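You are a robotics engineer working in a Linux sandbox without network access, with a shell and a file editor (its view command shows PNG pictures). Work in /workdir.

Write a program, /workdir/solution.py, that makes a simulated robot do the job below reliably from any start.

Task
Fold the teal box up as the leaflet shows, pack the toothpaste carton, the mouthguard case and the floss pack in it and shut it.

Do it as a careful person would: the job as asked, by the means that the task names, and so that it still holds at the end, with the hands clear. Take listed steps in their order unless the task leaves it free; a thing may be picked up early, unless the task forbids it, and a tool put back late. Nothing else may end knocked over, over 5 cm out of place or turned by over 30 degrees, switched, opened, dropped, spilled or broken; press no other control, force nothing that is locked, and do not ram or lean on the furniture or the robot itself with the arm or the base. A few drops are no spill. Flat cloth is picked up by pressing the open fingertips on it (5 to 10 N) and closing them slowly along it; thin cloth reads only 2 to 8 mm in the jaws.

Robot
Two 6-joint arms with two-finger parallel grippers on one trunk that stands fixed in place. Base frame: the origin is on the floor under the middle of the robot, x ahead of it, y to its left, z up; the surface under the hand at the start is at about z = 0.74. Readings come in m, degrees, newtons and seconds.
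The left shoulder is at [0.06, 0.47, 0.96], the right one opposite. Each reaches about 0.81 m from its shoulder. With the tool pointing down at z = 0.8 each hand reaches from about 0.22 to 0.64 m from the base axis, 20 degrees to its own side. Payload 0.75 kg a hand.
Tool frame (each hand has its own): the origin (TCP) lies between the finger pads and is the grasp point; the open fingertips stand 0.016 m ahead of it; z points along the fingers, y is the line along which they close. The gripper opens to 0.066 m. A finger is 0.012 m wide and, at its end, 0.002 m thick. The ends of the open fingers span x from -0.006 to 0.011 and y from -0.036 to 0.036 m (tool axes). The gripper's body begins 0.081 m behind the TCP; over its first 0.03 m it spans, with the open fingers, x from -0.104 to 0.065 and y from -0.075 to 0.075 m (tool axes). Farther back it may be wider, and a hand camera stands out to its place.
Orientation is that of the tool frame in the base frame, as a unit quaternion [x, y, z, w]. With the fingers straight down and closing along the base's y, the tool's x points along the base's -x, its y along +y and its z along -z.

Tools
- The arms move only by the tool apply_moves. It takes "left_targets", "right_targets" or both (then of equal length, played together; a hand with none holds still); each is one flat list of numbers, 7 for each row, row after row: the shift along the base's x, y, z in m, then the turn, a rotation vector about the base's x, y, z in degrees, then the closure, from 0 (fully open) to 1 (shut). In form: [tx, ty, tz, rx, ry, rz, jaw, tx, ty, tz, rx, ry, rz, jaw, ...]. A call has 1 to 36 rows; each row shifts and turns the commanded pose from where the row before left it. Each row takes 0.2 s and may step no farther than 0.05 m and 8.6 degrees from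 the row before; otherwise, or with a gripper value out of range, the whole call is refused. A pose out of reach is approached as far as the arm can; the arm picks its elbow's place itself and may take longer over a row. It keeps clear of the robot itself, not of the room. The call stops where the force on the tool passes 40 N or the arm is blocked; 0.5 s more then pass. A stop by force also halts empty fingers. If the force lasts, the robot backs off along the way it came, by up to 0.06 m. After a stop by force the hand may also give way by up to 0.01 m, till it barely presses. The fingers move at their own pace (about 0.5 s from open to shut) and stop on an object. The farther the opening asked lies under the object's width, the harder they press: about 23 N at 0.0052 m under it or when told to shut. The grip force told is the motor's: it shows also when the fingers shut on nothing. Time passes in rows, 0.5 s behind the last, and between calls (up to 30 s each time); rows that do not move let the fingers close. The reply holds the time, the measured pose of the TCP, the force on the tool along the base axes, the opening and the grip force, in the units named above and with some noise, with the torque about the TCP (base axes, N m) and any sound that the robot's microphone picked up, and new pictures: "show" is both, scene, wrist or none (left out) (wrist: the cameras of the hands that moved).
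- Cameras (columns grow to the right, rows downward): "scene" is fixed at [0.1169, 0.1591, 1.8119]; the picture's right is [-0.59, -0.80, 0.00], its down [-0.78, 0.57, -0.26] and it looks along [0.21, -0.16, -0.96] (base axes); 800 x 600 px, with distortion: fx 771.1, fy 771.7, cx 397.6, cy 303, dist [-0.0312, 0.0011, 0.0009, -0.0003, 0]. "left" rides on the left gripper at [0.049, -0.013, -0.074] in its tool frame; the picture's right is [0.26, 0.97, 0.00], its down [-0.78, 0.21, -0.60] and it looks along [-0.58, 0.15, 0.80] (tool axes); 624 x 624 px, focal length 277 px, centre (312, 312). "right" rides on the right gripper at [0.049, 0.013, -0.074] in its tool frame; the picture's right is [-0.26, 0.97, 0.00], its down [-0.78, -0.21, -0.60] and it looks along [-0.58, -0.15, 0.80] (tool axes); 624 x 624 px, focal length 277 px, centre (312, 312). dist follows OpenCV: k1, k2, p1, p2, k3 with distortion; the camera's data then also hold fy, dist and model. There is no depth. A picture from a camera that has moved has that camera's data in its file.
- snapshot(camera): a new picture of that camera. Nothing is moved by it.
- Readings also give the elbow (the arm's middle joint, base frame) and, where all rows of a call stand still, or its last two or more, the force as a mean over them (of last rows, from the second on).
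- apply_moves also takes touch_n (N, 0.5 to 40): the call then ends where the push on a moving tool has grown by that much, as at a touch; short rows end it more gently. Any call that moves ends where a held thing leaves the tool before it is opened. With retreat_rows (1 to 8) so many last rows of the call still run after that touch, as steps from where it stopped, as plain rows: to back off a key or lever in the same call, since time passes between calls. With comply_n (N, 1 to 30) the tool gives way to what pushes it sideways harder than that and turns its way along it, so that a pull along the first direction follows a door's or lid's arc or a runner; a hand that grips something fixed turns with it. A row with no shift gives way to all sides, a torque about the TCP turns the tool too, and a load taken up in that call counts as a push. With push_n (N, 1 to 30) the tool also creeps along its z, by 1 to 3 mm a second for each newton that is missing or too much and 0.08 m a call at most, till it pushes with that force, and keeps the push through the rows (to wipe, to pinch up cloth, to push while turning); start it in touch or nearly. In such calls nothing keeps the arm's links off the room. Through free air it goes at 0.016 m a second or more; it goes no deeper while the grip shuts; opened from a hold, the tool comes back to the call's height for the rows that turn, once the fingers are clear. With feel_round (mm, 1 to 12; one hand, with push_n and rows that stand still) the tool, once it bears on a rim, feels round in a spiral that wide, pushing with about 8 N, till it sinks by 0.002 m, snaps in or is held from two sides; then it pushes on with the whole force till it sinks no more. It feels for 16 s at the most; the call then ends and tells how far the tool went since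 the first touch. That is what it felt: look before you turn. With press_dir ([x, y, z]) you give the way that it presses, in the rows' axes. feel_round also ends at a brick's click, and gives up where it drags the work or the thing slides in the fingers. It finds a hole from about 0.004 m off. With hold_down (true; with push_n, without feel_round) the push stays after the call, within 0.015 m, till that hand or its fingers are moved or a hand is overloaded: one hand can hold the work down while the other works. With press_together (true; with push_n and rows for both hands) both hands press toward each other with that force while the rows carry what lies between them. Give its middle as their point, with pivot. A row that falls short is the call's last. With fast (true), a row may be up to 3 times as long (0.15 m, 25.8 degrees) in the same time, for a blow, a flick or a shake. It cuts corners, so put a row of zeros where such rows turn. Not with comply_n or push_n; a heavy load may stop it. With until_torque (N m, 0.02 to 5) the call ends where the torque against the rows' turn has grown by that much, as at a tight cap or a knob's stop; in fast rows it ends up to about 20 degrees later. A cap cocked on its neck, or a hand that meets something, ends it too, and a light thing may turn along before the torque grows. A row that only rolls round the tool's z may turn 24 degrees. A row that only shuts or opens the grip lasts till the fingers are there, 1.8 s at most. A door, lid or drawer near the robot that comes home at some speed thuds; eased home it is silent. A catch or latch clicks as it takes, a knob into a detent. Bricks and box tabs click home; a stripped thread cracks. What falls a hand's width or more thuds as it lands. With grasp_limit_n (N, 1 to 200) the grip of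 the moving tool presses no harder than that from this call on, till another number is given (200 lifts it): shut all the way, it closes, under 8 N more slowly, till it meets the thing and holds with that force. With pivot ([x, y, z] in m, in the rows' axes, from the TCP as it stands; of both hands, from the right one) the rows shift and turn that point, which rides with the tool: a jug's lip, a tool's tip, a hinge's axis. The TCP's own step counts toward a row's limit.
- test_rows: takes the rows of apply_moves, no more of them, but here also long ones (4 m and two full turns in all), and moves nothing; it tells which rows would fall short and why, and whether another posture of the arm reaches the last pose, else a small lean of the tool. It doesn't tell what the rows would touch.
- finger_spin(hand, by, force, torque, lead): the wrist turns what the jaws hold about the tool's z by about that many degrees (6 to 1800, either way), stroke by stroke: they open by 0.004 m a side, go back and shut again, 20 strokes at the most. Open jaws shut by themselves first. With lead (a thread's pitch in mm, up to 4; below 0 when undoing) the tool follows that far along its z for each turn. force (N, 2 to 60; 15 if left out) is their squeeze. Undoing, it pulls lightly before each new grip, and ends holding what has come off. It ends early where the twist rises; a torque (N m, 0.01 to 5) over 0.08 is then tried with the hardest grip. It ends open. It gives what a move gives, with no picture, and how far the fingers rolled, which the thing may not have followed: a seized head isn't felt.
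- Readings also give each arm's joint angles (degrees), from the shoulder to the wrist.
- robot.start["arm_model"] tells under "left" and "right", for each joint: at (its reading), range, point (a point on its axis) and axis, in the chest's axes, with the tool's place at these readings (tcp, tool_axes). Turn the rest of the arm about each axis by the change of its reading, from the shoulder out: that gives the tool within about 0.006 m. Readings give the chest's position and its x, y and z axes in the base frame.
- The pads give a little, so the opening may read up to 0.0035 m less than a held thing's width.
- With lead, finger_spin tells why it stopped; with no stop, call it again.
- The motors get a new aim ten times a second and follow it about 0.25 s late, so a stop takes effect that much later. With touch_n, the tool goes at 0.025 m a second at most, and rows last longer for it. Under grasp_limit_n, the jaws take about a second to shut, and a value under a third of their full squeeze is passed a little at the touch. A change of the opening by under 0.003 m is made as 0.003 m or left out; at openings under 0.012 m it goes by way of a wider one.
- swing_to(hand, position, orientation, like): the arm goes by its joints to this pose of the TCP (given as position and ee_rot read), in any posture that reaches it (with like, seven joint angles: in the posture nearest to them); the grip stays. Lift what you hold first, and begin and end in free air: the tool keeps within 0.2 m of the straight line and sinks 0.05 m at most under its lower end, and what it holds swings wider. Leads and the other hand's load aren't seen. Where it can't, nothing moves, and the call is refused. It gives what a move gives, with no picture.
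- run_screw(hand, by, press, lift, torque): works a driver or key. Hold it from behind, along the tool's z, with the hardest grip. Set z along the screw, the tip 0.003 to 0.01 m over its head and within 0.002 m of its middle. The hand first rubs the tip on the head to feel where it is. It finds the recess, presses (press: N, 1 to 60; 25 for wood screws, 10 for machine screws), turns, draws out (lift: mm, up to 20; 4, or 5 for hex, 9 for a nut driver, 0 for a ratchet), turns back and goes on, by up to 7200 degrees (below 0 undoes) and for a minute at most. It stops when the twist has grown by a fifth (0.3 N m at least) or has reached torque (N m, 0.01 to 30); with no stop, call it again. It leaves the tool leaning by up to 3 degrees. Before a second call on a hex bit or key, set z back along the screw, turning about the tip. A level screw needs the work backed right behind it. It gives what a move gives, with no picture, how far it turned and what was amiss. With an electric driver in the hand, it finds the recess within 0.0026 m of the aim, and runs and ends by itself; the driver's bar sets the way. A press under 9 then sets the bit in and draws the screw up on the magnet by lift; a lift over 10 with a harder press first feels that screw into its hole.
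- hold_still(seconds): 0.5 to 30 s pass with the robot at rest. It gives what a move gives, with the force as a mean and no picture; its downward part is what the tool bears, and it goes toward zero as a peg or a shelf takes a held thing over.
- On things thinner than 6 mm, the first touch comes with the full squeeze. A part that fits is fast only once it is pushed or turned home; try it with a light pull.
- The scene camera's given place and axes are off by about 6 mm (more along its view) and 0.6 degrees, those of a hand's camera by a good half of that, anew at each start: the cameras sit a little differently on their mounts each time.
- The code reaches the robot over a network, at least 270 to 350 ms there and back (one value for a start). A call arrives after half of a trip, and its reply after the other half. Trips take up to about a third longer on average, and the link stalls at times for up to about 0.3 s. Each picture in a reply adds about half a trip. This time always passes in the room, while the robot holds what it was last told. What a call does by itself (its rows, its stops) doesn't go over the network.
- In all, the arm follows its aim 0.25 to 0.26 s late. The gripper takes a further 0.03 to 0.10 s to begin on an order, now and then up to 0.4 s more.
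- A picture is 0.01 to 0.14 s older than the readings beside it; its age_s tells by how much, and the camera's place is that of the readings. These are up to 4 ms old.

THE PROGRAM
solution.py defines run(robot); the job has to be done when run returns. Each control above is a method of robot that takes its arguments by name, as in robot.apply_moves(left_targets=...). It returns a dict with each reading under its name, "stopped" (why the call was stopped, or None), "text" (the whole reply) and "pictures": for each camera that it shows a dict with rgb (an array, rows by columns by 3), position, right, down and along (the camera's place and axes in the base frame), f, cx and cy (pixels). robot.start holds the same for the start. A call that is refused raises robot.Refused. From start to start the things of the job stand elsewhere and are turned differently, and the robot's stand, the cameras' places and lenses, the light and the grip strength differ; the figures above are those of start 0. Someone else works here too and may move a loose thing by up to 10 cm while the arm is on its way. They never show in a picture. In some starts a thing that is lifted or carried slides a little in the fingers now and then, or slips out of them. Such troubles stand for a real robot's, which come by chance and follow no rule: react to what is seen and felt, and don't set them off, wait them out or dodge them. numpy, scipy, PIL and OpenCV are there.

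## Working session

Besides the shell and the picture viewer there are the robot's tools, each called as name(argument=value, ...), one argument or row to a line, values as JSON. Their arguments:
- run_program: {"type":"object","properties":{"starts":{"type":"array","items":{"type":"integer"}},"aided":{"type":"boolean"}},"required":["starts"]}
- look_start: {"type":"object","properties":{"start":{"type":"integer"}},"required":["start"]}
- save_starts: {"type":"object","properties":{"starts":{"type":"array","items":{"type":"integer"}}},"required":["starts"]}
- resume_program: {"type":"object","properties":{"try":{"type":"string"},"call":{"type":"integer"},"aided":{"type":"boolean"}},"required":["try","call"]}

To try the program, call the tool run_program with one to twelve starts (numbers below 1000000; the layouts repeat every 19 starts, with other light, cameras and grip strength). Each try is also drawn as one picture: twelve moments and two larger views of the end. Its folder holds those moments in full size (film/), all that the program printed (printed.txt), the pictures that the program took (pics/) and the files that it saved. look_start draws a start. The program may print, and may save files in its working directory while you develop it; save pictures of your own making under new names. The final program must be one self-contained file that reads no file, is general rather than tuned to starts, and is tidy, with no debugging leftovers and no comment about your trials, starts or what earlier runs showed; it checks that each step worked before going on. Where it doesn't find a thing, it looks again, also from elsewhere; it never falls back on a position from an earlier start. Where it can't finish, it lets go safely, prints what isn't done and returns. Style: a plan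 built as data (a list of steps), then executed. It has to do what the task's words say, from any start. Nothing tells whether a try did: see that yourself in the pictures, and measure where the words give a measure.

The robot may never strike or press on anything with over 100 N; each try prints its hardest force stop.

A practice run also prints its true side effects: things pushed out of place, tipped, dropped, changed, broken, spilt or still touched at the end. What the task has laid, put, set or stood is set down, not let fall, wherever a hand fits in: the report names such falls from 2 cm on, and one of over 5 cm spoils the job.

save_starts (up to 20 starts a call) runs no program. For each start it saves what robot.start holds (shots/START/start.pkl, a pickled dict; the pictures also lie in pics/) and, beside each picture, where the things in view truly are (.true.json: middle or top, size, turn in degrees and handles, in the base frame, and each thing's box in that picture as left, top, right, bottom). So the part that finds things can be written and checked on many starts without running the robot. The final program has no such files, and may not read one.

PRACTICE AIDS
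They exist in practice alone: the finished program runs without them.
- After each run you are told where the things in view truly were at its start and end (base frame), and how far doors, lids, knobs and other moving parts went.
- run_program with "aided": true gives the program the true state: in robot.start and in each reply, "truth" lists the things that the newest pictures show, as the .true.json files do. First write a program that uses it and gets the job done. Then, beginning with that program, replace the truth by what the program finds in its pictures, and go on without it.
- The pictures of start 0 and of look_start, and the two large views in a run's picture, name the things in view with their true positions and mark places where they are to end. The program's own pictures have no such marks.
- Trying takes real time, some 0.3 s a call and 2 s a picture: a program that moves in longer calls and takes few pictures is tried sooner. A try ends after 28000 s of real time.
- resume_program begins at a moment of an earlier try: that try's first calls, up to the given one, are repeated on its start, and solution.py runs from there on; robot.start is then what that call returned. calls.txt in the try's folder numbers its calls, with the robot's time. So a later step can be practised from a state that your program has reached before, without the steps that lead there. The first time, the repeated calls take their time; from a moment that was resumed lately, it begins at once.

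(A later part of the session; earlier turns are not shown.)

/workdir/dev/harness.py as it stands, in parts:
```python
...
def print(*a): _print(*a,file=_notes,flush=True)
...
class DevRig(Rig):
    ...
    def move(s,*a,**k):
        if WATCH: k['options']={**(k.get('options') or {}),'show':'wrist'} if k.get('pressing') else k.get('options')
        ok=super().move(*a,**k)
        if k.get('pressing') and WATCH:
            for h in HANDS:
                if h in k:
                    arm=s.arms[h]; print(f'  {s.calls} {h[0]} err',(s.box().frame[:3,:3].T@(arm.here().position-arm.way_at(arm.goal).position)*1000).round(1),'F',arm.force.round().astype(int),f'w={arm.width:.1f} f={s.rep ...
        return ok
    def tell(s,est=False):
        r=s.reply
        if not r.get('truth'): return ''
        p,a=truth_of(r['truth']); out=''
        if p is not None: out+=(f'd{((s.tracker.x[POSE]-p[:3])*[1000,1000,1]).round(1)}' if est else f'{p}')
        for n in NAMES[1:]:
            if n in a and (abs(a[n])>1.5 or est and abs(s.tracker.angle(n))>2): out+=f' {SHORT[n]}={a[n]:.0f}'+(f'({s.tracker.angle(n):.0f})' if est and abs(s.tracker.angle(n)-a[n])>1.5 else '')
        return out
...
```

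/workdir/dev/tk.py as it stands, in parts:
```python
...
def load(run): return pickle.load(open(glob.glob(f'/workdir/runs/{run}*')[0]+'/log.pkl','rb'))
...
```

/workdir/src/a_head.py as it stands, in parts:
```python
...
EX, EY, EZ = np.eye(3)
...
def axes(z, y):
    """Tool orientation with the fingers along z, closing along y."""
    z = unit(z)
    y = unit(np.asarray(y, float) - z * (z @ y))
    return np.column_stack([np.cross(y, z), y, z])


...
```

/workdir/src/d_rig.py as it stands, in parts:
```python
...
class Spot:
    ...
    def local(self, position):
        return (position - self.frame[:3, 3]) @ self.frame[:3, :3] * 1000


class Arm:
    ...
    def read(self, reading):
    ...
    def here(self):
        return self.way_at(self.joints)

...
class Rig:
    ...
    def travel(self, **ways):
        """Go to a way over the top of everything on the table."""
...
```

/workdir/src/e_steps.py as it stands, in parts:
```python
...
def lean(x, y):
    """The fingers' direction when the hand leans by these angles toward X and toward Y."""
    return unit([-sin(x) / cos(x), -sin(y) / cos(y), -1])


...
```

```bash
cd /workdir && cat src/e_steps.py src/f_plan.py src/g_probe.py dev/build.py dev/harness.py dev/n.sh dev/pic.py
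```

```text
# ---------------------------------------------------------------- the steps

def lean(x, y):
    """The fingers' direction when the hand leans by these angles toward X and toward Y."""
    return unit([-sin(x) / cos(x), -sin(y) / cos(y), -1])


def find_box(rig, turns=range(-45, 46, 3)):
    """Take a clear look at the box from above, searching the table if it isn't where it was."""
    rig.park(*HANDS)
    picture = rig.picture("scene")
    if rig.tracker.update(picture) < 0.7:
        rig.tracker.search(picture, turns)
        if rig.tracker.update(picture) < 0.55:
            raise Trouble("the box is not in sight")


def get_ready(rig):
    for hand in HANDS:
        picture = Picture(hand, rig.robot.start["pictures"][hand])
        rig.tracker.mount[hand] = fit_mount(picture, rig.arms[hand].width)[0]
    rig.park(*HANDS)
    rig.tracker.x[POSE] = 0.35, 0.15, 0
    rig.tracker.search(rig.picture("scene"), range(-180, 180, 3))
    find_box(rig)


def slide_blank(rig, goal):
    """Press both fingertips on the floor and draw the blank to its place."""
    for _ in range(4):
        box = rig.box()
        miss = goal - box.pose
        if np.hypot(*miss[:2]) < 0.012 and abs(miss[2]) < 5:
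            return
        tool = axes(-EZ, EX)
        rig.travel(left=box((0, 50, 70), tool, OPEN))
        rig.look("left")
        box = rig.box()
        rig.move(left=[box((0, 50, 12), tool)])
        rig.move(left=[box((0, 50, -1), tool)], step=4, pressing=True)
        rig.move(left=[Spot(*goal)((0, 50, -1), tool)], step=10, degrees=3, pressing=True)
        rig.move(left=[Spot(*goal)((0, 50, 40), tool)])
        rig.tracker.x[POSE] = goal
        rig.tracker.may_have_slid(20)
        find_box(rig)


@dataclass
class Flap:
    """A panel that lies flat, and how to take it: at a point of its crease, from which it reaches outward."""
    name: str
    hand: str
    point: tuple
    outward: tuple
    width: float
    closing: int

    def way(self, box, out, up, elevation, opening):
        """The fingertips' middle in the plane across the crease; the hand rises from it at that elevation."""
        u = np.array([*self.outward, 0.0])
        y = self.closing * (sin(elevation) * u - cos(elevation) * EZ)
        tool = axes(-(cos(elevation) * u + sin(elevation) * EZ), y)
        return box(np.array([*self.point, up]) + out * u, tool, opening)

    def astride(self, box, out, up, tilt, gap, opening):
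        """The inner fingertip at that place, with the outer one a gap farther out and raised by the tilt."""
        return self.way(box, out + gap / 2 * cos(tilt), up + gap / 2 * sin(tilt), 90 + tilt, opening)


def prise_up(rig, flap):
    """Pinch a flat panel between its crease and its edge, and tip it up."""
    hand, gap = flap.hand, flap.width + 13
    tilt = -np.degrees(4.6 / gap)
    rig.travel(**{hand: flap.astride(rig.box(), -9.5, 70, tilt, gap, gap)})
    rig.look(hand)
    rig.move(**{hand: [flap.astride(rig.box(), -9.5, 18, tilt, gap, gap)]}, step=15)
    rig.look(hand)
    box = rig.box()
    rig.move(**{hand: [flap.astride(box, -9.5, -6, tilt, gap, gap)]}, step=4, pressing=True)
    rig.move(**{hand: [flap.astride(box, -9.5, -6, tilt, gap, 0)]}, pressing=True, options={"grasp_limit_n": 8})
    held = flap.width - 3

    def stroke(start, end, gap, opening):
        tilts = np.linspace(start, end, 8)[1:]
        return {hand: [flap.astride(box, -2.5, -6, t, gap, opening) for t in tilts]}

    rig.move(**stroke(tilt, 50, held, 0), degrees=8, pressing=True)
    rig.wait(1.5)
    rig.move(**stroke(50, 4, gap, gap), degrees=8, pressing=True)
    rig.move(**{hand: [flap.astride(box, -2.5, -6, 4, held, 0)]}, pressing=True)
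    rig.move(**stroke(4, 50, held, 0), degrees=8, pressing=True)
    rig.wait(1.5)
    rig.move(**{hand: [flap.astride(box, -2.5, -6, 50, held, OPEN)] * 2 + [flap.astride(box, -2.5, 50, 40, held, OPEN),
                                                                         flap.way(box, 20, 75, 80, OPEN)]})
    rig.tracker.may_have_slid(5)
    rig.tracker.expect(flap.name, 40, 12)
    rig.look(hand)


def fold_over(rig, flap, angle, goal):
    """Clamp a raised panel and bend it past upright, sliding the box to the goal on the way."""
    hand, box, reach = flap.hand, rig.box(), flap.width - 15
    rest = rig.tracker.angle(flap.name)
    out, up = (flap.width - 20) * cos(rest), flap.width * sin(rest) - 11

    def clamped(spot, elevation, opening=0):
        return flap.way(spot, reach * cos(elevation), HALF_CARD + reach * sin(elevation), elevation, opening)

    rig.move(**{hand: [flap.way(box, out, up, 80, OPEN)]}, step=12)
    rig.move(**{hand: [flap.way(box, out, up, 80, 0), clamped(box, 80)]}, step=5, pressing=True,
             options={"grasp_limit_n": 200})
    there = Spot(*goal)
    rig.move(**{hand: [clamped(box, 90), clamped(there, 90)]}, step=12, degrees=4, pressing=True)
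    rig.move(**{hand: [clamped(there, e) for e in np.linspace(90, angle, 10)[1:]]}, pressing=True)
    rig.wait(5)
    rig.move(**{hand: [clamped(there, e) for e in np.linspace(angle, 90, 9)[1:]] + [clamped(there, 90, 30)] * 2})
    rig.move(**{hand: [flap.way(there, 0, 90, 90, 30)]})
    rig.tracker.x[POSE] = goal
    rig.tracker.may_have_slid(12)
    rig.tracker.expect(flap.name, 0.65 * (angle - 10), 10)
    find_box(rig)


FAR_SIDE = Flap("far side", "left", (86.5, 35), (1, 0), 53, 1)
NEAR_SIDE = Flap("near side", "left", (-86.5, 35), (-1, 0), 53, -1)


PLAN = [
    (get_ready,),
    (slide_blank, (0.335, 0.13, 0)),
    (prise_up, FAR_SIDE),
    (fold_over, FAR_SIDE, 146, (0.385, 0.13, 5)),
    (prise_up, NEAR_SIDE),
    (fold_over, NEAR_SIDE, 146, (0.33, 0.11, 0)),
]

def probe(rig, flap):
    hand, gap = flap.hand, flap.width + 13
    tilt = -np.degrees(4.6 / gap)
    depth = -8
    rig.travel(**{hand: flap.astride(rig.box(), -9.5, 110, tilt, gap, gap)})
    rig.look(hand)
    rig.move(**{hand: [flap.astride(rig.box(), -9.5, 25, tilt, gap, gap)]}, step=20)
    rig.look(hand)
    box = rig.box()
    rig.move(**{hand: [flap.astride(box, -9.5, depth, tilt, gap, gap)]}, step=5, pressing=True)
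    rig.move(**{hand: [flap.astride(box, -9.5, depth, tilt, gap, 0)]}, pressing=True, options={"grasp_limit_n": 8})
    for t, force in ((5, 8), (5, 13), (18, 13), (18, 19), (34, 19), (50, 19)):
        rig.move(**{hand: [flap.astride(box, 0, depth, t, 50, 0)]}, pressing=True, options={"grasp_limit_n": force})
        if rig.arms[hand].width < 40: break
    rig.wait(2)
    rig.move(**{hand: [flap.astride(box, 0, depth, t, 50, OPEN)]}, pressing=True)
    rig.move(**{hand: [flap.astride(box, 0, 50, t, 50, OPEN)]})
    rig.tracker.may_have_slid(8)
    rig.tracker.expect(flap.name, 20, 12)
    find_box(rig)
PLAN = PLAN[:1] + [(probe, FAR_SIDE), (probe, Flap("far wing", "left", (82.2, 217), (1, 0), 45.2, 1))]
"""build.py [--from RUN STEP [AS]] [--last N] [--watch]"""
import sys,glob,pickle,zlib,base64
a=sys.argv[1:]; src=''.join(open(f).read() for f in sorted(glob.glob('/workdir/src/?_*.py')))
res=None
if '--from' in a:
    i=a.index('--from'); d=glob.glob(f'/workdir/runs/{a[i+1]}*')[0]; k=int(a[i+2]); calls,st=pickle.load(open(d+'/marks.pkl','rb'))[k]
    if len(a)>i+3 and a[i+3].isdigit(): k=int(a[i+3])
    res=base64.b64encode(zlib.compress(pickle.dumps((k,calls,st)))).decode(); print('resume',d.split('/')[-1],'call',calls)
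last=int(a[a.index('--last')+1]) if '--last' in a else None
open('/workdir/solution.py','w').write(src+f'\nRESUME={res!r}\nLAST={last}\nWATCH={"--watch" in a}\n'+open('/workdir/dev/harness.py').read())

# ---- dev harness
import pickle, base64, copy, zlib, traceback
_notes=open('notes.txt','w')
_print=print
def print(*a): _print(*a,file=_notes,flush=True)
np.set_printoptions(precision=3, suppress=True, linewidth=200)
TRUE={'left side':'near side','right side':'far side','left front ear':'near front ear','right front ear':'far front ear','left back ear':'near back ear','right back ear':'far back ear','front wall':'front wall','wall top':'wall top','inner wall':'inner wall','back wall':'back wall','lid':'lid','left lid wing':'near wing','right lid wing':'far wing','lid flap':'flap'}
SHORT=dict(zip(NAMES[1:],'ns fs nfe ffe nbe fbe front top inner back lid nw fw flap'.split()))
def truth_of(things):
    T={t['name']:t for t in things}
    ang={TRUE[n[9:]]:t['now'] for n,t in T.items() if n[9:] in TRUE}
    b=T.get('teal box')
    return (np.array([*b['centre'][:2],b['yaw'],b['tilt']]) if b else None),ang
def state_of(rig):
    return copy.deepcopy(dict(tracker=rig.tracker.__dict__,arms={h:{k:v for k,v in a.__dict__.items() if k!='tracker'} for h,a in rig.arms.items()},
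        rest={k:v for k,v in rig.__dict__.items() if k not in('robot','tracker','arms','reply','log','marks','calls')}))
def restore(rig,st):
    rig.tracker.__dict__.update(st['tracker']); rig.__dict__.update(st['rest'])
    for h,a in rig.arms.items(): a.__dict__.update(st['arms'][h])
class DevRig(Rig):
    def __init__(s,robot):
        super().__init__(robot); s.log=[('start',robot.start,None)]; s.marks={}; s.calls=0
    def call(s,control,**a):
        before=state_of(s); r=super().call(control,**a); s.calls+=1; s.log.append((s.calls,r,before))
        txt=r['text']
        if r.get('stopped'): print(s.calls,'STOP',r['stopped'][:150])
        if 'out of reach' in txt: print(s.calls,'REACH',txt.split('out of reach')[1].split('\n')[0][35:])
        if 'sound' in txt: print(s.calls,'SOUND',txt.split('sound')[1].split('\n')[0])
        return r
    def move(s,*a,**k):
        if WATCH: k['options']={**(k.get('options') or {}),'show':'wrist'} if k.get('pressing') else k.get('options')
        ok=super().move(*a,**k)
        if k.get('pressing') and WATCH:
            for h in HANDS:
                if h in k:
                    arm=s.arms[h]; print(f'  {s.calls} {h[0]} err',(s.box().frame[:3,:3].T@(arm.here().position-arm.way_at(arm.goal).position)*1000).round(1),'F',arm.force.round().astype(int),f'w={arm.width:.1f} f={s.reply[h+"_finger_force"]}',s.tell())
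        return ok
    def tell(s,est=False):
        r=s.reply
        if not r.get('truth'): return ''
        p,a=truth_of(r['truth']); out=''
        if p is not None: out+=(f'd{((s.tracker.x[POSE]-p[:3])*[1000,1000,1]).round(1)}' if est else f'{p}')
        for n in NAMES[1:]:
            if n in a and (abs(a[n])>1.5 or est and abs(s.tracker.angle(n))>2): out+=f' {SHORT[n]}={a[n]:.0f}'+(f'({s.tracker.angle(n):.0f})' if est and abs(s.tracker.angle(n)-a[n])>1.5 else '')
        return out
_update=Tracker.update
def run(robot):
    rig=DevRig(robot); first=0
    def update(t,p):
        sh=_update(t,p); print(f'  {rig.calls} see {p.camera} {sh:.2f}',rig.tell(True)); return sh
    Tracker.update=update
    if RESUME:
        first,rig.calls,st=pickle.loads(zlib.decompress(base64.b64decode(RESUME))); restore(rig,st)
        if 'left_position' in robot.start:
            for a in rig.arms.values(): a.read(robot.start)
    try:
        for i,(f,*a) in list(enumerate(PLAN))[first:LAST]:
            rig.marks[i]=(rig.calls,state_of(rig)); print(f"== {i} {f.__name__} call {rig.calls} t={rig.reply.get('time_s')}")
            f(rig,*a)
        rig.marks[i+1]=(rig.calls,state_of(rig)); print(f"== {i+1} END call {rig.calls}",rig.tracker.x[POSE])
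    except Exception: traceback.print_exc(file=_notes,limit=-2); _notes.flush()
    finally:
        pickle.dump(rig.marks,open('marks.pkl','wb')); pickle.dump(rig.log,open('log.pkl','wb'))
#!/bin/bash
# n.sh [run] : notes of a run (default the last), without box poses
r=${1:-$(ls -d /workdir/runs/* | tail -1 | sed 's/.*\/\([0-9]*\)_.*/\1/')}
for d in /workdir/runs/$r*; do echo "## $(basename $d)"; sed -E 's/\[ *0\.[0-9]+ +-?0\.[0-9]+ +-?[0-9]+\. +0\. +\]//; s/ +/ /g; s/\[ /[/g' $d/notes.txt | cut -c1-150; done
"""pic.py cols height  run:call:cam[:l,t,r,b] ...  (cam l/r/s; run may be left out to repeat)"""
import sys,glob,pickle,cv2,numpy as np
sys.path.insert(0,'/workdir/dev')
from mont import mont
logs={};ims=[];labs=[];run=None;crop={}
for a in sys.argv[3:]:
    p=a.split(':'); run=p[0] or run; cam={'l':'left','r':'right','s':'scene'}[p[2]]
    if run not in logs: logs[run]=pickle.load(open(glob.glob(f'/workdir/runs/{run}*')[0]+'/log.pkl','rb'))
    if len(p)>3: crop[cam]=[int(v) for v in p[3].split(',')]
    for n in p[1].split(','):
        r=[e for e in logs[run] if str(e[0])==n][0][1]; im=r['pictures'][cam]['rgb'][...,::-1]
        if cam in crop: c=crop[cam]; im=im[c[1]:c[3],c[0]:c[2]]
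        ims.append(im.copy()); labs.append(f'{run} {n}')
mont(ims,'/workdir/v/a.png',int(sys.argv[1]),int(sys.argv[2]),labs)
```

```bash
cd /workdir && ls runs && dev/n.sh 020 && dev/n.sh 019 | head -80; cat dev/dry.py
```

```text
002_start14
003_start1
004_start17
004_start21
005_start1
006_start17
007_start17
008_start17
009_start17
010_start17
011_start17
012_start17
013_start17
014_start17
015_start17
016_start17
017_start0
017_start3
017_start5
018_start3
019_start3
020_start0
020_start1
020_start12
## 020_start0
== 0 get_ready call 0 t=0.0
 3 see scene 1.00 d[5.5 13.7 -0.7]
== 1 probe call 3 t=None
 5 see left 0.99 d[6. 12.3 -0.7]
 7 see left 0.93 d[7.4 11.2 -0.7]
 8 l err [3.4 -0.7 11.5] F [-21 17 18] w=63.7 f=0.0 
 9 l err [7.4 -1.5 11.3] F [-4 6 13] w=51.1 f=6.5 
 10 l err [5.7 -1.5 11.2] F [14 -9 2] w=50.3 f=6.6 fs=9
 11 l err [5.5 -1.6 11.2] F [13 -9 2] w=50.2 f=11.2 fs=9
 12 l err [1.6 -4.4 9. ] F [5 -5 -1] w=29.7 f=0.2 
 14 l err [4.8 -5. 14.2] F [2 -1 6] w=64.7 f=0.1 
 17 see scene 1.00 d[8.2 11.5 -1. ]
== 2 probe call 17 t=None
 19 see left 0.98 d[8. 11.3 -0.9] fs=1(9)
 21 see left 0.91 d[7.6 11.1 -0.9] fs=1(3)
 22 l err [2.2 -1. 12.9] F [-2 3 26] w=55.7 f=0.1 
 23 l err [4. -0.9 12.8] F [-6 3 22] w=45.4 f=6.8 
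 24 l err [3.6 -2.4 12.1] F [1 -1 4] w=33.3 f=0.4 
 26 l err [6.3 -2.4 14.3] F [2 0 4] w=65.3 f=0.0 
 29 see scene 0.99 d[7.7 10.3 -0.4] fw=0(21)
== 3 END call 29 [0.332 0.122 -9.443]
## 020_start1
== 0 get_ready call 0 t=0.0
 3 see scene 0.99 d[-1.4 1.4 -0.3]
== 1 probe call 3 t=None
 5 see left 1.00 d[-3.2 0.5 -0.1]
 7 see left 1.00 d[-2.9 0.6 -0.1]
 8 l err [3.6 -1.1 11.8] F [-14 11 19] w=64.2 f=0.0 
 9 l err [7.2 -2.9 11.5] F [0 2 16] w=51.9 f=5.2 
 10 l err [6. -3.3 11.3] F [11 -8 4] w=50.4 f=5.8 fs=9
 11 l err [5.4 -3.5 11.2] F [6 -3 1] w=32.1 f=0.1 
 13 l err [6.6 -3.7 12.3] F [-2 3 1] w=65.8 f=0.1 
 16 see scene 0.99 d[-2.4 1.6 -0.1]
== 2 probe call 16 t=None
 18 see left 0.97 d[-2.1 2.7 -0.1] fs=0(9)
 20 see left 1.00 d[-2.3 2.6 -0.1] fs=0(2)
 21 l err [3.1 -0.3 13.3] F [-16 7 28] w=55.9 f=0.0 
 22 l err [6.9 -0.5 12.5] F [-3 3 27] w=42.7 f=8.3 
 23 l err [6.4 -2.8 12.4] F [4 -1 2] w=33.2 f=0.1 
 25 l err [9.5 -3.7 14.2] F [5 0 6] w=65.6 f=0.0 
 28 see scene 0.99 d[-2.4 2.5 -0.7] fw=0(49)
== 3 END call 28 [0.339 0.128 0.316]
## 020_start12
== 0 get_ready call 0 t=0.0
 3 see scene 0.99 d[-2.2 7.2 0.1]
== 1 probe call 3 t=None
 5 see left 1.00 d[0.5 4. -0.1]
 7 see left 0.99 d[2.7 1.9 -0.2]
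 8 l err [2.5 -1.7 11.7] F [-13 10 21] w=64.2 f=0.2 
 9 l err [6.2 -2.3 11.7] F [-10 10 19] w=53.6 f=6.5 
 10 l err [4.1 -2.3 11.1] F [6 -6 6] w=53.3 f=6.0 fs=9
 11 l err [3.8 -2.4 10.9] F [4 -2 1] w=25.5 f=0.1 
 13 l err [4. -2.3 12.4] F [-5 5 2] w=65.8 f=0.0 
 16 see scene 0.98 d[1.3 2.3 -1. ]
== 2 probe call 16 t=None
 18 see left 0.84 d[1. 2.1 -1.1] fs=0(28)
 20 see left 0.67 d[1.1 1.7 -1.1] fs=0(28)
 21 l err [2.9 0.5 12.2] F [-11 2 34] w=55.1 f=0.0 
 22 l err [7.1 0.1 11.8] F [-3 2 27] w=45.2 f=5.4 
 23 l err [5.3 -1.5 10.7] F [3 -1 3] w=32.0 f=0.0 
 25 l err [9.4 -2.1 12.9] F [5 -1 6] w=65.3 f=0.1 
 28 see scene 0.98 d[1.3 1.8 -0.7] fw=0(20)
== 3 END call 28 [0.283 0.144 -5.652]
## 019_start3
== 2 probe call 35 t=68.4
 37 see left 1.00 
 39 see left 0.97 
-10 [77.5 35.2 2.5] [77.2 35.8 3. ] [-2.3 3.3 19.1] 66.10000000000001
-6 [82.7 35.1 2.5] [82. 35.9 3.1] [-13. 8.3 16.9] 66.10000000000001
-4 [84.9 33.5 2.2] [84.5 34.8 3. ] [-15.5 9.6 14.5] 66.10000000000001
-2.5 [84.9 36. 2.4] [85.1 36.8 3.1] [-0.8 0.8 19.7] 66.10000000000001
-1 [86.7 36.1 2.4] [87.5 36.7 3. ] [-8.7 5.1 16.4] 66.10000000000001
0.5 [87.6 35.5 2.3] [87.9 36.9 2.9] [0.7 0.4 17.3] 66.10000000000001
2 [91.1 33.6 2.2] [90.4 35.4 2.2] [-12.3 10.2 16.9] 66.10000000000001
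3.5 [90.4 35.3 2.2] [90.7 37.9 2.7] [3.8 -2.7 19.7] 66.10000000000001
5 [93.2 33.7 2.3] [93.4 35. 2. ] [-11.4 7.7 16.7] 66.10000000000001
8 [97.6 33.2 2.4] [96.7 34.2 1.4] [-14.8 11. 14.7] 66.10000000000001
== 3 END call 70 [0.364 0.15 11.002]
"""kinematic dry run: perfect robot, no pictures; reports limits and clearances"""
import sys,glob,itertools
for f in sorted(glob.glob('/workdir/src/?_*.py')): exec(open(f).read())
np.set_printoptions(precision=3, suppress=True, linewidth=200)
BOXES=[(-35,35,-75,75,-111,-78),(-30,30,-38,38,-150,-111),(-125,-30,-25,25,-150,-85),(30,67,-28,28,-105,-72),(-35,35,-35,35,-235,-150)]
def cloud():
    P=[]
    for b in BOXES:
        g=np.array(list(itertools.product(*[np.linspace(b[2*i],b[2*i+1],max(2,int((b[2*i+1]-b[2*i])/12)+1)) for i in range(3)])))
        P.append(g[np.any([(g[:,i]==b[2*i])|(g[:,i]==b[2*i+1]) for i in range(3)],0)])
    return np.vstack(P)/1000
BODY=cloud()
from scipy.spatial import cKDTree
class Fake:
    class Refused(Exception): pass
    def __init__(s):
        s.q={'left':np.array([-51.8,16.3,78.8,0,85.5,-51.8]),'right':np.array([29,16.6,81.3,0,82.8,28.9])}; s.w={h:0.066 for h in HANDS}; s.t=0; s.worst={}; s.start=s.rep(); s.tag=''
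    def rep(s):
        r={'stopped':None,'text':'','time_s':s.t}
        for h in HANDS:
            r[h+'_joint angles']=np.insert(s.q[h]*JOINT_SIGN[h],2,0); r[h+'_position']=forward(h,s.q[h])[0][:3,3]; r[h+'_grip_width']=s.w[h]; r[h+'_contact_force']=[0,0,0]; r[h+'_finger_force']=0
        return r
    def note(s,k,v,lim):
        if v<lim and v<s.worst.get(k,(1e9,))[0]: s.worst[k]=(round(float(v),1),s.n)
    n=0
    def apply_moves(s,left_targets=None,right_targets=None,**kw):
        T={h:np.reshape(v,(-1,7)) for h,v in zip(HANDS,(left_targets,right_targets)) if v is not None}; s.n+=1
        for i in range(len(next(iter(T.values())))):
            s.t+=0.2
            for h in T:
                f=nudged(forward(h,s.q[h])[0],T[h][i,:6]); q=inverse(h,f,s.q[h]); s.note(h[0]+' jump',-np.abs(q-s.q[h]).max(),-20); s.q[h]=q; s.w[h]=0.066*(1-T[h][i,6])
                for j in range(6): s.note(f'{h[0]} q{j+1}',min(q[j]-JOINT_LOW[j],JOINT_HIGH[j]-q[j]),4)
                s.note(h[0]+' sing',abs(q[4]),12)
            P={h:apply(forward(h,s.q[h])[0],BODY) for h in HANDS}
            s.note('hands',cKDTree(P['left']).query(P['right'])[0].min()*1000,40)
            F=s.rig.tracker.frames()
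            for h in T:
                p=P[h]; s.note(h[0]+' table',(p[:,2].min()-TABLE)*1000,15)
                s.note(h[0]+' plate',np.maximum(p[:,0]-0.18,p[:,2]-0.833).min()*1000,15)
                s.note(h[0]+' leaflet',((0.51-p[:,0])*cos(31)+(p[:,2]-TABLE)*sin(31)).min()*1000,15)
                for k in range(1,15):
                    if F[k][2,2]<0.95 or F[k][2,3]>TABLE+0.01:
                        l=(p-F[k][:3,3])@F[k][:3,:3]; s.note(f'{h[0]} {NAMES[k]}',(l@PLANES[k,:,:3].T-PLANES[k,:,3]).max(1).min()*1000,10)
        s.t+=0.85
        return s.rep()
    def hold_still(s,seconds): s.t+=seconds; return s.rep()
DEAD_BAND=DEAD_BAND*0; SAG=SAG*0
def look(rig,cam):
    for n in NAMES[1:]: rig.tracker.expect(n,rig.tracker.angle(n),1)
    return 1
Rig.look=look
def find_box(rig,*a,**k): rig.park(*HANDS); look(rig,0)
fake=Fake(); rig=Rig(fake); fake.rig=rig; rig.tracker.x[POSE]=0.35,0.2,-20
for i,(f,*a) in enumerate(PLAN):
    fake.worst={}; fake.n=0
    if i==0: rig.park(*HANDS)
    else: f(rig,*a)
    print(i,f.__name__,f't={fake.t:.0f}',fake.worst)
```

View /workdir/start0/pics/000_scene.png

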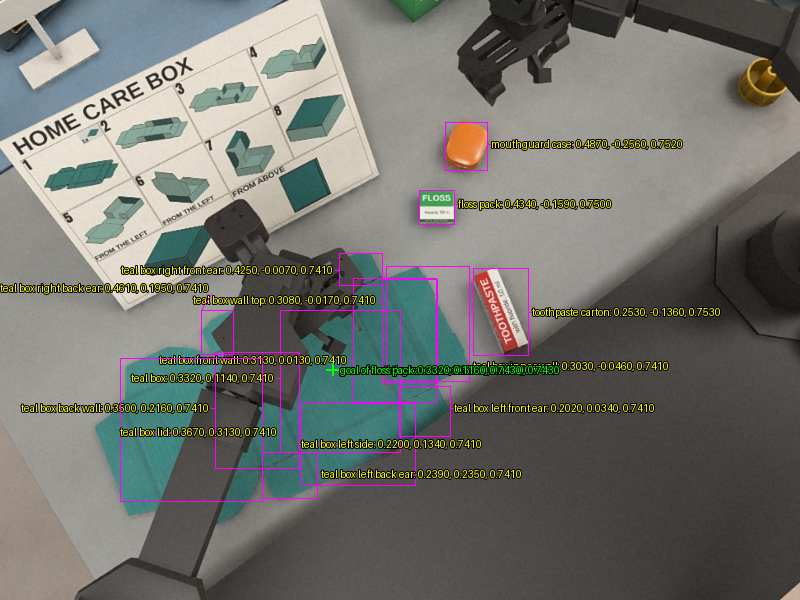

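```bash
cd /workdir && python3 - <<'E'
import pickle,glob
L=pickle.load(open('runs/020_start0/log.pkl','rb'))
print(L[9][1]['text'][:1500])
print([k for k in L[9][1]])
E
ls runs/020_start0 runs/004_start17; head -c 1500 runs/020_start0/calls.txt; cat dev/cal4.py dev/cal3.py; sed -n 1,40p dev/arm.py
```

```text
time_s: 21.6
left_position: [0.4542, 0.1286, 0.7578]
left_ee_rot: [0.758, 0.65, -0.042, -0.024]
left_contact_force: [-4.4, 6.4, 12.9]
left_mean force: [-6.68, 7.39, 13.69]
left_moment: [0.07, 0.29, 0.09]
left_grip_width: 0.0511
left_finger_force: 6.5
left_joint angles: [39.3, 51.2, 0.0, 67.7, 4.6, 64.7, -61.6]
left_elbow: [0.2699, 0.298, 1.1019]
right_position: [0.2691, -0.4942, 1.0445]
right_ee_rot: [-0.706, 0.708, 0.0, -0.001]
right_contact_force: [6.0, -0.6, 0.4]
right_mean force: [6.36, -0.04, 0.46]
right_moment: [0.04, -0.1, -0.04]
right_grip_width: 0.066
right_finger_force: 0.1
right_joint angles: [-6.5, -28.1, 0.0, 119.7, -0.2, 88.5, -96.4]
right_elbow: [-0.0279, -0.4601, 1.2531]
left joints allow a turn about the tool's z of: [110.0, -230.0]
chest position: [-0.0004, 0.0, 0.96]
chest axes: [[1.0, 0.0, 0.0002], [0.0, 1.0, 0.0], [-0.0002, 0.0, 1.0]]
['stopped', 'text', 'time_s', 'left_position', 'left_ee_rot', 'left_contact_force', 'left_mean force', 'left_moment', 'left_grip_width', 'left_finger_force', 'left_joint angles', 'left_elbow', 'right_position', 'right_ee_rot', 'right_contact_force', 'right_mean force', 'right_moment', 'right_grip_width', 'right_finger_force', 'right_joint angles', 'right_elbow', "left joints allow a turn about the tool's z of", 'chest position', 'chest axes', 'truth', 'pictures']
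runs/004_start17:
calls.txt
film
film.png
log.pkl
pics
printed.txt
solution.py

runs/020_start0:
calls.txt
film
film.png
log.pkl
marks.pkl
notes.txt
pics
printed.txt
solution.py
1 3.9 s apply_moves
2 4.3 s snapshot
3 5.5 s snapshot
4 9.7 s apply_moves
5 10.1 s snapshot
6 12.3 s apply_moves
7 12.7 s snapshot
8 15.5 s apply_moves
9 21.6 s apply_moves
10 23.5 s apply_moves
11 24.8 s apply_moves
12 26.8 s apply_moves
13 29.9 s hold_still
14 31.8 s apply_moves
15 33.3 s apply_moves
16 37.4 s apply_moves
17 37.7 s snapshot
18 41.6 s apply_moves
19 42.0 s snapshot
20 44.4 s apply_moves
21 44.8 s snapshot
22 47.4 s apply_moves
23 53.5 s apply_moves
24 55.7 s apply_moves
25 58.8 s hold_still
26 60.2 s apply_moves
27 61.7 s apply_moves
28 65.0 s apply_moves
29 65.4 s snapshot
from lib0 import *
from scipy.optimize import least_squares
exec(open('cal2.py').read().split('for run in')[0].split("'rb'))")[1])
for run in('004_start17','004_start21'):
  L=pickle.load(open(f'../runs/{run}/log.pkl','rb'))
  for h in('left','right'):
    S=[]
    for (t0,r0,c0),(t,r,c) in zip(L,L[1:]):
        if np.allclose(c0[h][0],c[h][0]): continue
        q=qread(h,r); qc=ik(h,*c[h],q)
        w=Rot.from_matrix(c[h][1]@c0[h][1].T).as_rotvec(); n=max(np.linalg.norm(c[h][0]-c0[h][0])/0.04,np.degrees(np.linalg.norm(w))/8)
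        qb=ik(h,c[h][0]-(c[h][0]-c0[h][0])/n,Rot.from_rotvec(-w/n).as_matrix()@c[h][1],qc)
        S.append((q,c[h],gtau(h,q),np.degrees(qc-qb)))
    def f(x):
        out=[]
        for q,(p,R),g,dq in S:
            qc=ik(h,p+x[:3]/1000,R@rv(x[3:6]),q)
            out.append(np.degrees(q-qc)+x[6:12]*np.tanh(dq/0.3)+x[12:18]*dq-x[18:24]*g-x[24:30])
        return np.r_[np.ravel(out),x[18:24]*0.3,x[24:30]*1,x[:3]*0.01]
    s=least_squares(f,np.zeros(30),loss='soft_l1',f_scale=0.2); x=s.x
    r=f(x)[:-15].reshape(-1,6)
    print(run,h,'off',x[:6].round(2),'start rot',Rot.from_matrix(L[0][2][h][1].T@DOWN).as_rotvec(degrees=True).round(2),'\n play',x[6:12].round(2),'lag',x[12:18].round(2),'\n g',x[18:24].round(2),'bias',x[24:].round(2),'\n res',r.std(0).round(2),(np.median(abs(r),0)*1.48).round(2))
    if h=='right' and run.endswith('21'): print(np.hstack([r,[s[3] for s in S]]).round(1))
from lib0 import *
D=pickle.load(open('cal_004_start17.pkl','rb'))
Ls={r:pickle.load(open(f'../runs/{r}/log.pkl','rb')) for r in('004_start17','004_start21')}
# group the outline samples by edge, folded over the symmetry axis
keys=[];kid=[]
for e in EDG:
    n=NAMES[int(e[0])].replace('near','').replace('far','').strip() or 'side'
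    k=(n,round(e[3]*np.sign(e[1]) if abs(e[3])>1e-6 else 0,2),round(e[4],2))
    if k not in keys: keys.append(k)
    kid.append(keys.index(k))
kid=np.array(kid); nk=len(keys); NP=nk+5
H=np.zeros((NP,NP)); g=np.zeros(NP); 
for d in D:
    if d['run'] not in Ls or d['sd'][:3].max()>0.0015 or d['e']>0.5: continue
    pic=Ls[d['run']][d['i']][1]['pictures'][d['h']]
    T=frames(d['pose'],{})['floor']; X=app(T,flat(EDG[:,1:3],HALF)); N=flat(EDG[:,3:5]*1000)@T[:3,:3].T
    C=d['C']; ok,u,n=match(pic,C,X,N,3)
    res=lambda x,X=X: np.sum((project(pic,move_cam(C,x),X[ok])[0]-u[ok])*n[ok],1)
    x=np.zeros(6); r=res(x); J=np.column_stack([(res(x+1e-5*e)-r)/1e-5 for e in np.eye(6)])
    B=np.zeros((len(r),NP)); B[np.arange(len(r)),kid[ok]]=(res(x,X+N*1e-4)-r)/0.1
    v=(u[ok]-311.5); rr=np.sum(v**2,1)/276.6**2; rad=np.sum(v*n[ok],1)
    B[:,nk]=rad*0.01; B[:,nk+1]=rad*rr*0.01; B[:,nk+2]=n[ok,0]; B[:,nk+3]=n[ok,1]; B[:,nk+4]=1
    w=1/(1+(r/0.7)**2)
    A=J.T@(J*w[:,None]); AB=J.T@(B*w[:,None])
    H+=B.T@(B*w[:,None])-AB.T@np.linalg.solve(A,AB); g+=B.T@(w*r)-AB.T@np.linalg.solve(A,J.T@(w*r))
th=-np.linalg.solve(H+np.eye(NP)*2,g); sd=np.sqrt(np.diag(np.linalg.inv(H+np.eye(NP)*2)))*0.3
for k,t,s in zip(keys+['f%','k1%','cx','cy','bias'],th,sd): print(k,round(t,2),round(s,2))
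PLAY=np.radians([0.15,1.05,0.37,0.12,0.2,0.1])
SAG=np.radians([0,0.18,0.03,0.3,0.15,0])
TIP=np.array([0.0039,0,0.016]); OPEN=0.066
MOUNT={'left':hom(rv([-31.16,-23.97,72.43]),[0.0488,-0.0127,-0.0743]),'right':hom(rv([-25.67,-33.36,100.80]),[0.0488,0.0127,-0.0743])}
def gtau(h,q):
    p,R,J=fk(h,q,True); e=SH[h]+rz(q[0])@ry(q[1])@UP; w=p-R[:,2]*HAND
    ax=J[3:].T; at=[SH[h],SH[h],e,w,w,w]
    ms=[(0.8,SH[h]+0.7*(e-SH[h]),1),(0.75,(e+w)/2,2),(0.85,w+0.09*R[:,2]-0.015*R[:,0],5)]
    return np.array([sum(9.81*m*(ax[j][1]*(c-at[j])[0]-ax[j][0]*(c-at[j])[1]) for m,c,k in ms if j<=k) for j in range(6)])
def finger_outline(w):
    X=[];Tn=[]
    for s in(1,-1):
        for t in np.arange(2,30,1.5):
            X.append([8.72+0.207*t,s*(w/2+2.5+0.414*t),16-t]); Tn.append(np.array([0.207,s*0.414,-1])*s)
            X.append([-0.96-0.35*t,s*(w/2+0.094*t),16-t]); Tn.append(-np.array([-0.35,s*0.094,-1])*s)
        for t in np.linspace(0.15,0.85,10):
            X.append([-0.96+9.68*t,s*w/2,16]); Tn.append(np.array([1,0,0])*s)
    return np.array(X)/1000,np.array(Tn)
def fit_mount(h,pic,w):
    X,Tn=finger_outline(w*1000); grey=cv2.GaussianBlur(pic['rgb'].max(2).astype('f4'),(0,0),0.7)
    x=np.zeros(6); sig=np.r_[[0.003]*3,[0.005]*3]
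    for rng in(24,16,10,5,3):
        C=move_cam(MOUNT[h],x)
        u=project(pic,C,X)[0]; t=project(pic,C,X+Tn*1e-4)[0]-u; n=np.column_stack([t[:,1],-t[:,0]]); n/=np.linalg.norm(n,axis=1)[:,None]
        s=np.arange(-rng-3,rng+3.01,0.5); U=u[:,None]+n[:,None]*s[None,:,None]
        f=map_coordinates(grey,[U[...,1],U[...,0]],order=1)
        g=np.where(f[:,:-12]<70,f[:,8:-4]-f[:,4:-8],0); s=s[6:-6]
        k=np.argmax(g,1); i=np.arange(len(k)); kk=np.clip(k,1,len(s)-2); a,b,c=g[i,kk-1],g[i,kk],g[i,kk+1]
        d=s[k]+0.5*np.clip((a-c)/(2*(a-2*b+c)-1e-6),-0.5,0.5)
        ok=g[i,k]>15; u=(u+n*d[:,None])[ok]; n=n[ok]
        res=lambda x: np.sum((project(pic,move_cam(MOUNT[h],x),X[ok])[0]-u)*n,1)
        for it in range(4):
            r=res(x); J=np.column_stack([(res(x+1e-5*e)-r)/1e-5 for e in np.eye(6)]); wt=1/(1+(r/(rng/5))**2)
            x=x-np.linalg.solve(J.T@(J*wt[:,None])+np.diag(sig**-2),J.T@(wt*r)+x/sig**2)
    return move_cam(MOUNT[h],x),np.mean(np.abs(r)<0.5)*ok.mean()
class Arm:
    def __init__(s,h,r):
        s.h=h; s.shift=np.zeros(3); s.offset=np.zeros(6); s.slack=np.zeros(6); s.mount=MOUNT[h]
        s.read(r); s.anchor(); s.jaw=float(np.clip(1-s.width/OPEN,0,1))
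    def read(s,r):
```

```bash
cd /workdir && python3 - <<'E'
import re
s=open('dev/harness.py').read()
s=s.replace("s.log.append((s.calls,r,before))","r['args']=(control,a); s.log.append((s.calls,r,before))")
open('dev/harness.py','w').write(s)
E
cat > src/g_probe.py <<'E'

def probe(rig):
    box = rig.box()
    for place, tool in (((0, 0), axes(-EZ, EX)), ((0, 200), axes(-EZ, EY)), ((0, 0), axes(lean(-35, 0), EY)), ((0, 20), axes(lean(0, 40), EX))):
        p = np.array([*place, 0.0])
        rig.travel(left=box(p + [0, 0, 30], tool, 0))
        for d in ((0, 0, -5), (0, 0, -15), (0, 0, -22), (12, 0, -22), (-12, 0, -22), (0, 12, -22), (0, -12, -22), (0, 0, -22), (0, 0, -8), (0, 0, 20)):
            rig.move(left=[box(p + d, tool)] * 4, step=8, pressing=True)
            a = rig.arms["left"]
            print(d, (box.local(a.here().position) - p).round(1), rig.reply.get("left_mean force"), rig.tell())
PLAN = PLAN[:1] + [(probe,)]
E
python3 dev/build.py
```

```text
(no output)
```

run_program(
  starts=[0,9],
  aided=true,
)

```text
start 0: the program ran to its end; ended at 105 s after 47 calls; force stops 14, the hardest at 48 N; side effects: none; picture: runs/021_start0/film.png
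truly, at the start (base frame, m): teal box middle [0.332, 0.114, 0.741], turned -10.0 degrees; toothpaste carton middle [0.253, -0.136, 0.753], turned -16.0 degrees; teal box inside top [0.332, 0.116, 0.743], turned -10.0 degrees; mouthguard case middle [0.487, -0.256, 0.752], turned 124.0 degrees; floss pack middle [0.434, -0.159, 0.75], turned -126.0 degrees; teal box back wall middle [0.35, 0.216, 0.741], turned to -0.0 degrees (shut 90.0, open 0.0); teal box front wall middle [0.313, 0.013, 0.741], turned to -0.0 degrees (shut 90.0, open 0.0); teal box left side middle [0.22, 0.134, 0.741], turned to -0.0 degrees (shut 90.0, open 0.0); teal box right side middle [0.443, 0.094, 0.741], turned to -0.0 degrees (shut 90.0, open 0.0); teal box wall top middle [0.308, -0.017, 0.741], turned to -0.0 degrees (shut 90.0, open 0.0); teal box left back ear middle [0.239, 0.235, 0.741], turned to 0.0 degrees (shut 90.0, open 0.0); teal box right back ear middle [0.461, 0.195, 0.741], turned to 0.0 degrees (shut 90.0, open 0.0); teal box left front ear middle [0.202, 0.034, 0.741], turned to -0.0 degrees (shut 90.0, open 0.0); teal box right front ear middle [0.425, -0.007, 0.741], turned to -0.0 degrees (shut 90.0, open 0.0); teal box inner wall middle [0.303, -0.046, 0.741], turned to -0.0 degrees (shut 90.0, open 0.0); teal box lid middle [0.367, 0.313, 0.741], turned to 0.0 degrees (shut 90.0, open 0.0)
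truly, at the end (base frame, m): teal box middle [0.345, 0.093, 0.742], turned -11.0 degrees; toothpaste carton middle [0.253, -0.136, 0.753], turned -16.0 degrees; teal box inside top [0.346, 0.094, 0.743], turned -11.0 degrees; mouthguard case middle [0.487, -0.256, 0.752], turned 124.0 degrees; floss pack middle [0.434, -0.159, 0.75], turned -126.0 degrees; teal box back wall middle [0.365, 0.194, 0.742], turned to 0.0 degrees (shut 90.0, open 0.0); teal box left back ear middle [0.254, 0.215, 0.742], turned to 0.1 degrees (shut 90.0, open 0.0); teal box left side middle [0.234, 0.114, 0.742], turned to 0.1 degrees (shut 90.0, open 0.0); teal box right back ear middle [0.476, 0.172, 0.742], turned to 0.0 degrees (shut 90.0, open 0.0); teal box lid middle [0.384, 0.29, 0.742], turned to -0.0 degrees (shut 90.0, open 0.0); teal box right side middle [0.456, 0.071, 0.742], turned to 0.1 degrees (shut 90.0, open 0.0); teal box front wall middle [0.326, -0.009, 0.742], turned to 0.1 degrees (shut 90.0, open 0.0); teal box left lid wing middle [0.284, 0.313, 0.742], turned to 0.1 degrees (shut 90.0, open 0.0); teal box left front ear middle [0.215, 0.013, 0.742], turned to 0.0 degrees (shut 90.0, open 0.0); teal box right lid wing middle [0.485, 0.274, 0.742], turned to 0.1 degrees (shut 90.0, open 0.0); teal box wall top middle [0.32, -0.038, 0.742], turned to 0.0 degrees (shut 90.0, open 0.0)
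truly, parts that move: teal box back wall turns from 90 (shut) to 0 (open) degrees: -0 at the start, -0 to 0.1 on the way, 0 at the end; teal box front wall turns from 90 (shut) to 0 (open) degrees: -0 at the start, -0 to 0.2 on the way, 0.1 at the end; teal box left side turns from 90 (shut) to 0 (open) degrees: -0 at the start, -0 to 0.1 on the way, 0.1 at the end; teal box right side turns from 90 (shut) to 0 (open) degrees: -0 at the start, -0 to 0.1 on the way, 0.1 at the end; teal box wall top turns from 90 (shut) to 0 (open) degrees: -0 at the start, -0 to -0 on the way, 0 at the end; teal box left back ear turns from 90 (shut) to 0 (open) degrees: 0 at the start, 0 to 0.1 on the way, 0.1 at the end; teal box right back ear turns from 90 (shut) to 0 (open) degrees: 0 at the start, 0 to 0 on the way, 0 at the end; teal box left front ear turns from 90 (shut) to 0 (open) degrees: -0 at the start, -0 to -0 on the way, 0 at the end

start 9: the program ran to its end; ended at 96 s after 47 calls; force stops 21, the hardest at 63 N; side effects: none; picture: runs/021_start9/film.png
truly, at the start (base frame, m): teal box middle [0.318, 0.246, 0.741], turned -23.0 degrees; toothpaste carton middle [0.321, -0.029, 0.753], turned -113.0 degrees; teal box inside top [0.319, 0.248, 0.743], turned -23.0 degrees; mouthguard case middle [0.447, -0.091, 0.752], turned -172.0 degrees; floss pack middle [0.466, 0.067, 0.75], turned -24.0 degrees; teal box right lid wing middle [0.493, 0.394, 0.741], turned to 0.0 degrees (shut 90.0, open 0.0); teal box lid middle [0.398, 0.431, 0.741], turned to 0.0 degrees (shut 90.0, open 0.0); teal box right back ear middle [0.463, 0.296, 0.741], turned to 0.0 degrees (shut 90.0, open 0.0); teal box back wall middle [0.359, 0.341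, 0.741], turned to -0.0 degrees (shut 90.0, open 0.0); teal box lid flap middle [0.435, 0.517, 0.741], turned to 0.0 degrees (shut 90.0, open 0.0); teal box left lid wing middle [0.305, 0.474, 0.741], turned to 0.0 degrees (shut 90.0, open 0.0); teal box right side middle [0.422, 0.201, 0.741], turned to -0.0 degrees (shut 90.0, open 0.0); teal box right front ear middle [0.382, 0.107, 0.741], turned to -0.0 degrees (shut 90.0, open 0.0); teal box left back ear middle [0.255, 0.385, 0.741], turned to 0.0 degrees (shut 90.0, open 0.0); teal box inner wall middle [0.254, 0.097, 0.741], turned to -0.0 degrees (shut 90.0, open 0.0); teal box wall top middle [0.266, 0.124, 0.741], turned to -0.0 degrees (shut 90.0, open 0.0)
truly, at the end (base frame, m): teal box middle [0.337, 0.231, 0.742], turned -24.0 degrees; toothpaste carton middle [0.322, -0.035, 0.753], turned -115.0 degrees; teal box inside top [0.338, 0.233, 0.743], turned -24.0 degrees; mouthguard case middle [0.447, -0.091, 0.752], turned -172.0 degrees; floss pack middle [0.466, 0.067, 0.75], turned -24.0 degrees; teal box back wall middle [0.38, 0.325, 0.742], turned to 0.0 degrees (shut 90.0, open 0.0); teal box left side middle [0.234, 0.278, 0.742], turned to 0.1 degrees (shut 90.0, open 0.0); teal box left back ear middle [0.276, 0.371, 0.742], turned to 0.0 degrees (shut 90.0, open 0.0); teal box right side middle [0.441, 0.185, 0.742], turned to 0.0 degrees (shut 90.0, open 0.0); teal box front wall middle [0.295, 0.137, 0.742], turned to 0.0 degrees (shut 90.0, open 0.0); teal box right back ear middle [0.482, 0.278, 0.742], turned to 0.1 degrees (shut 90.0, open 0.0); teal box wall top middle [0.283, 0.11, 0.742], turned to 0.0 degrees (shut 90.0, open 0.0); teal box left front ear middle [0.192,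 0.184, 0.742], turned to 0.0 degrees (shut 90.0, open 0.0); teal box lid middle [0.42, 0.415, 0.742], turned to -0.0 degrees (shut 90.0, open 0.0); teal box right front ear middle [0.398, 0.091, 0.742], turned to 0.0 degrees (shut 90.0, open 0.0); teal box inner wall middle [0.271, 0.083, 0.742], turned to 0.0 degrees (shut 90.0, open 0.0)
truly, parts that move: teal box right lid wing turns from 90 (shut) to 0 (open) degrees: 0 at the start, 0 to 0.1 on the way, 0.1 at the end; teal box lid turns from 90 (shut) to 0 (open) degrees: 0 at the start, -0.1 to 0 on the way, -0 at the end; teal box right back ear turns from 90 (shut) to 0 (open) degrees: 0 at the start, 0 to 0.1 on the way, 0.1 at the end; teal box back wall turns from 90 (shut) to 0 (open) degrees: -0 at the start, -0 to 0.1 on the way, 0 at the end; teal box lid flap turns from 90 (shut) to 0 (open) degrees: 0 at the start, 0 to 0.1 on the way, 0.1 at the end; teal box left lid wing turns from 90 (shut) to 0 (open) degrees: 0 at the start, 0 to 0.1 on the way, 0.1 at the end; teal box right side turns from 90 (shut) to 0 (open) degrees: -0 at the start, -0 to -0 on the way, 0 at the end; teal box right front ear turns from 90 (shut) to 0 (open) degrees: -0 at the start, -0 to -0 on the way, 0 at the end
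```

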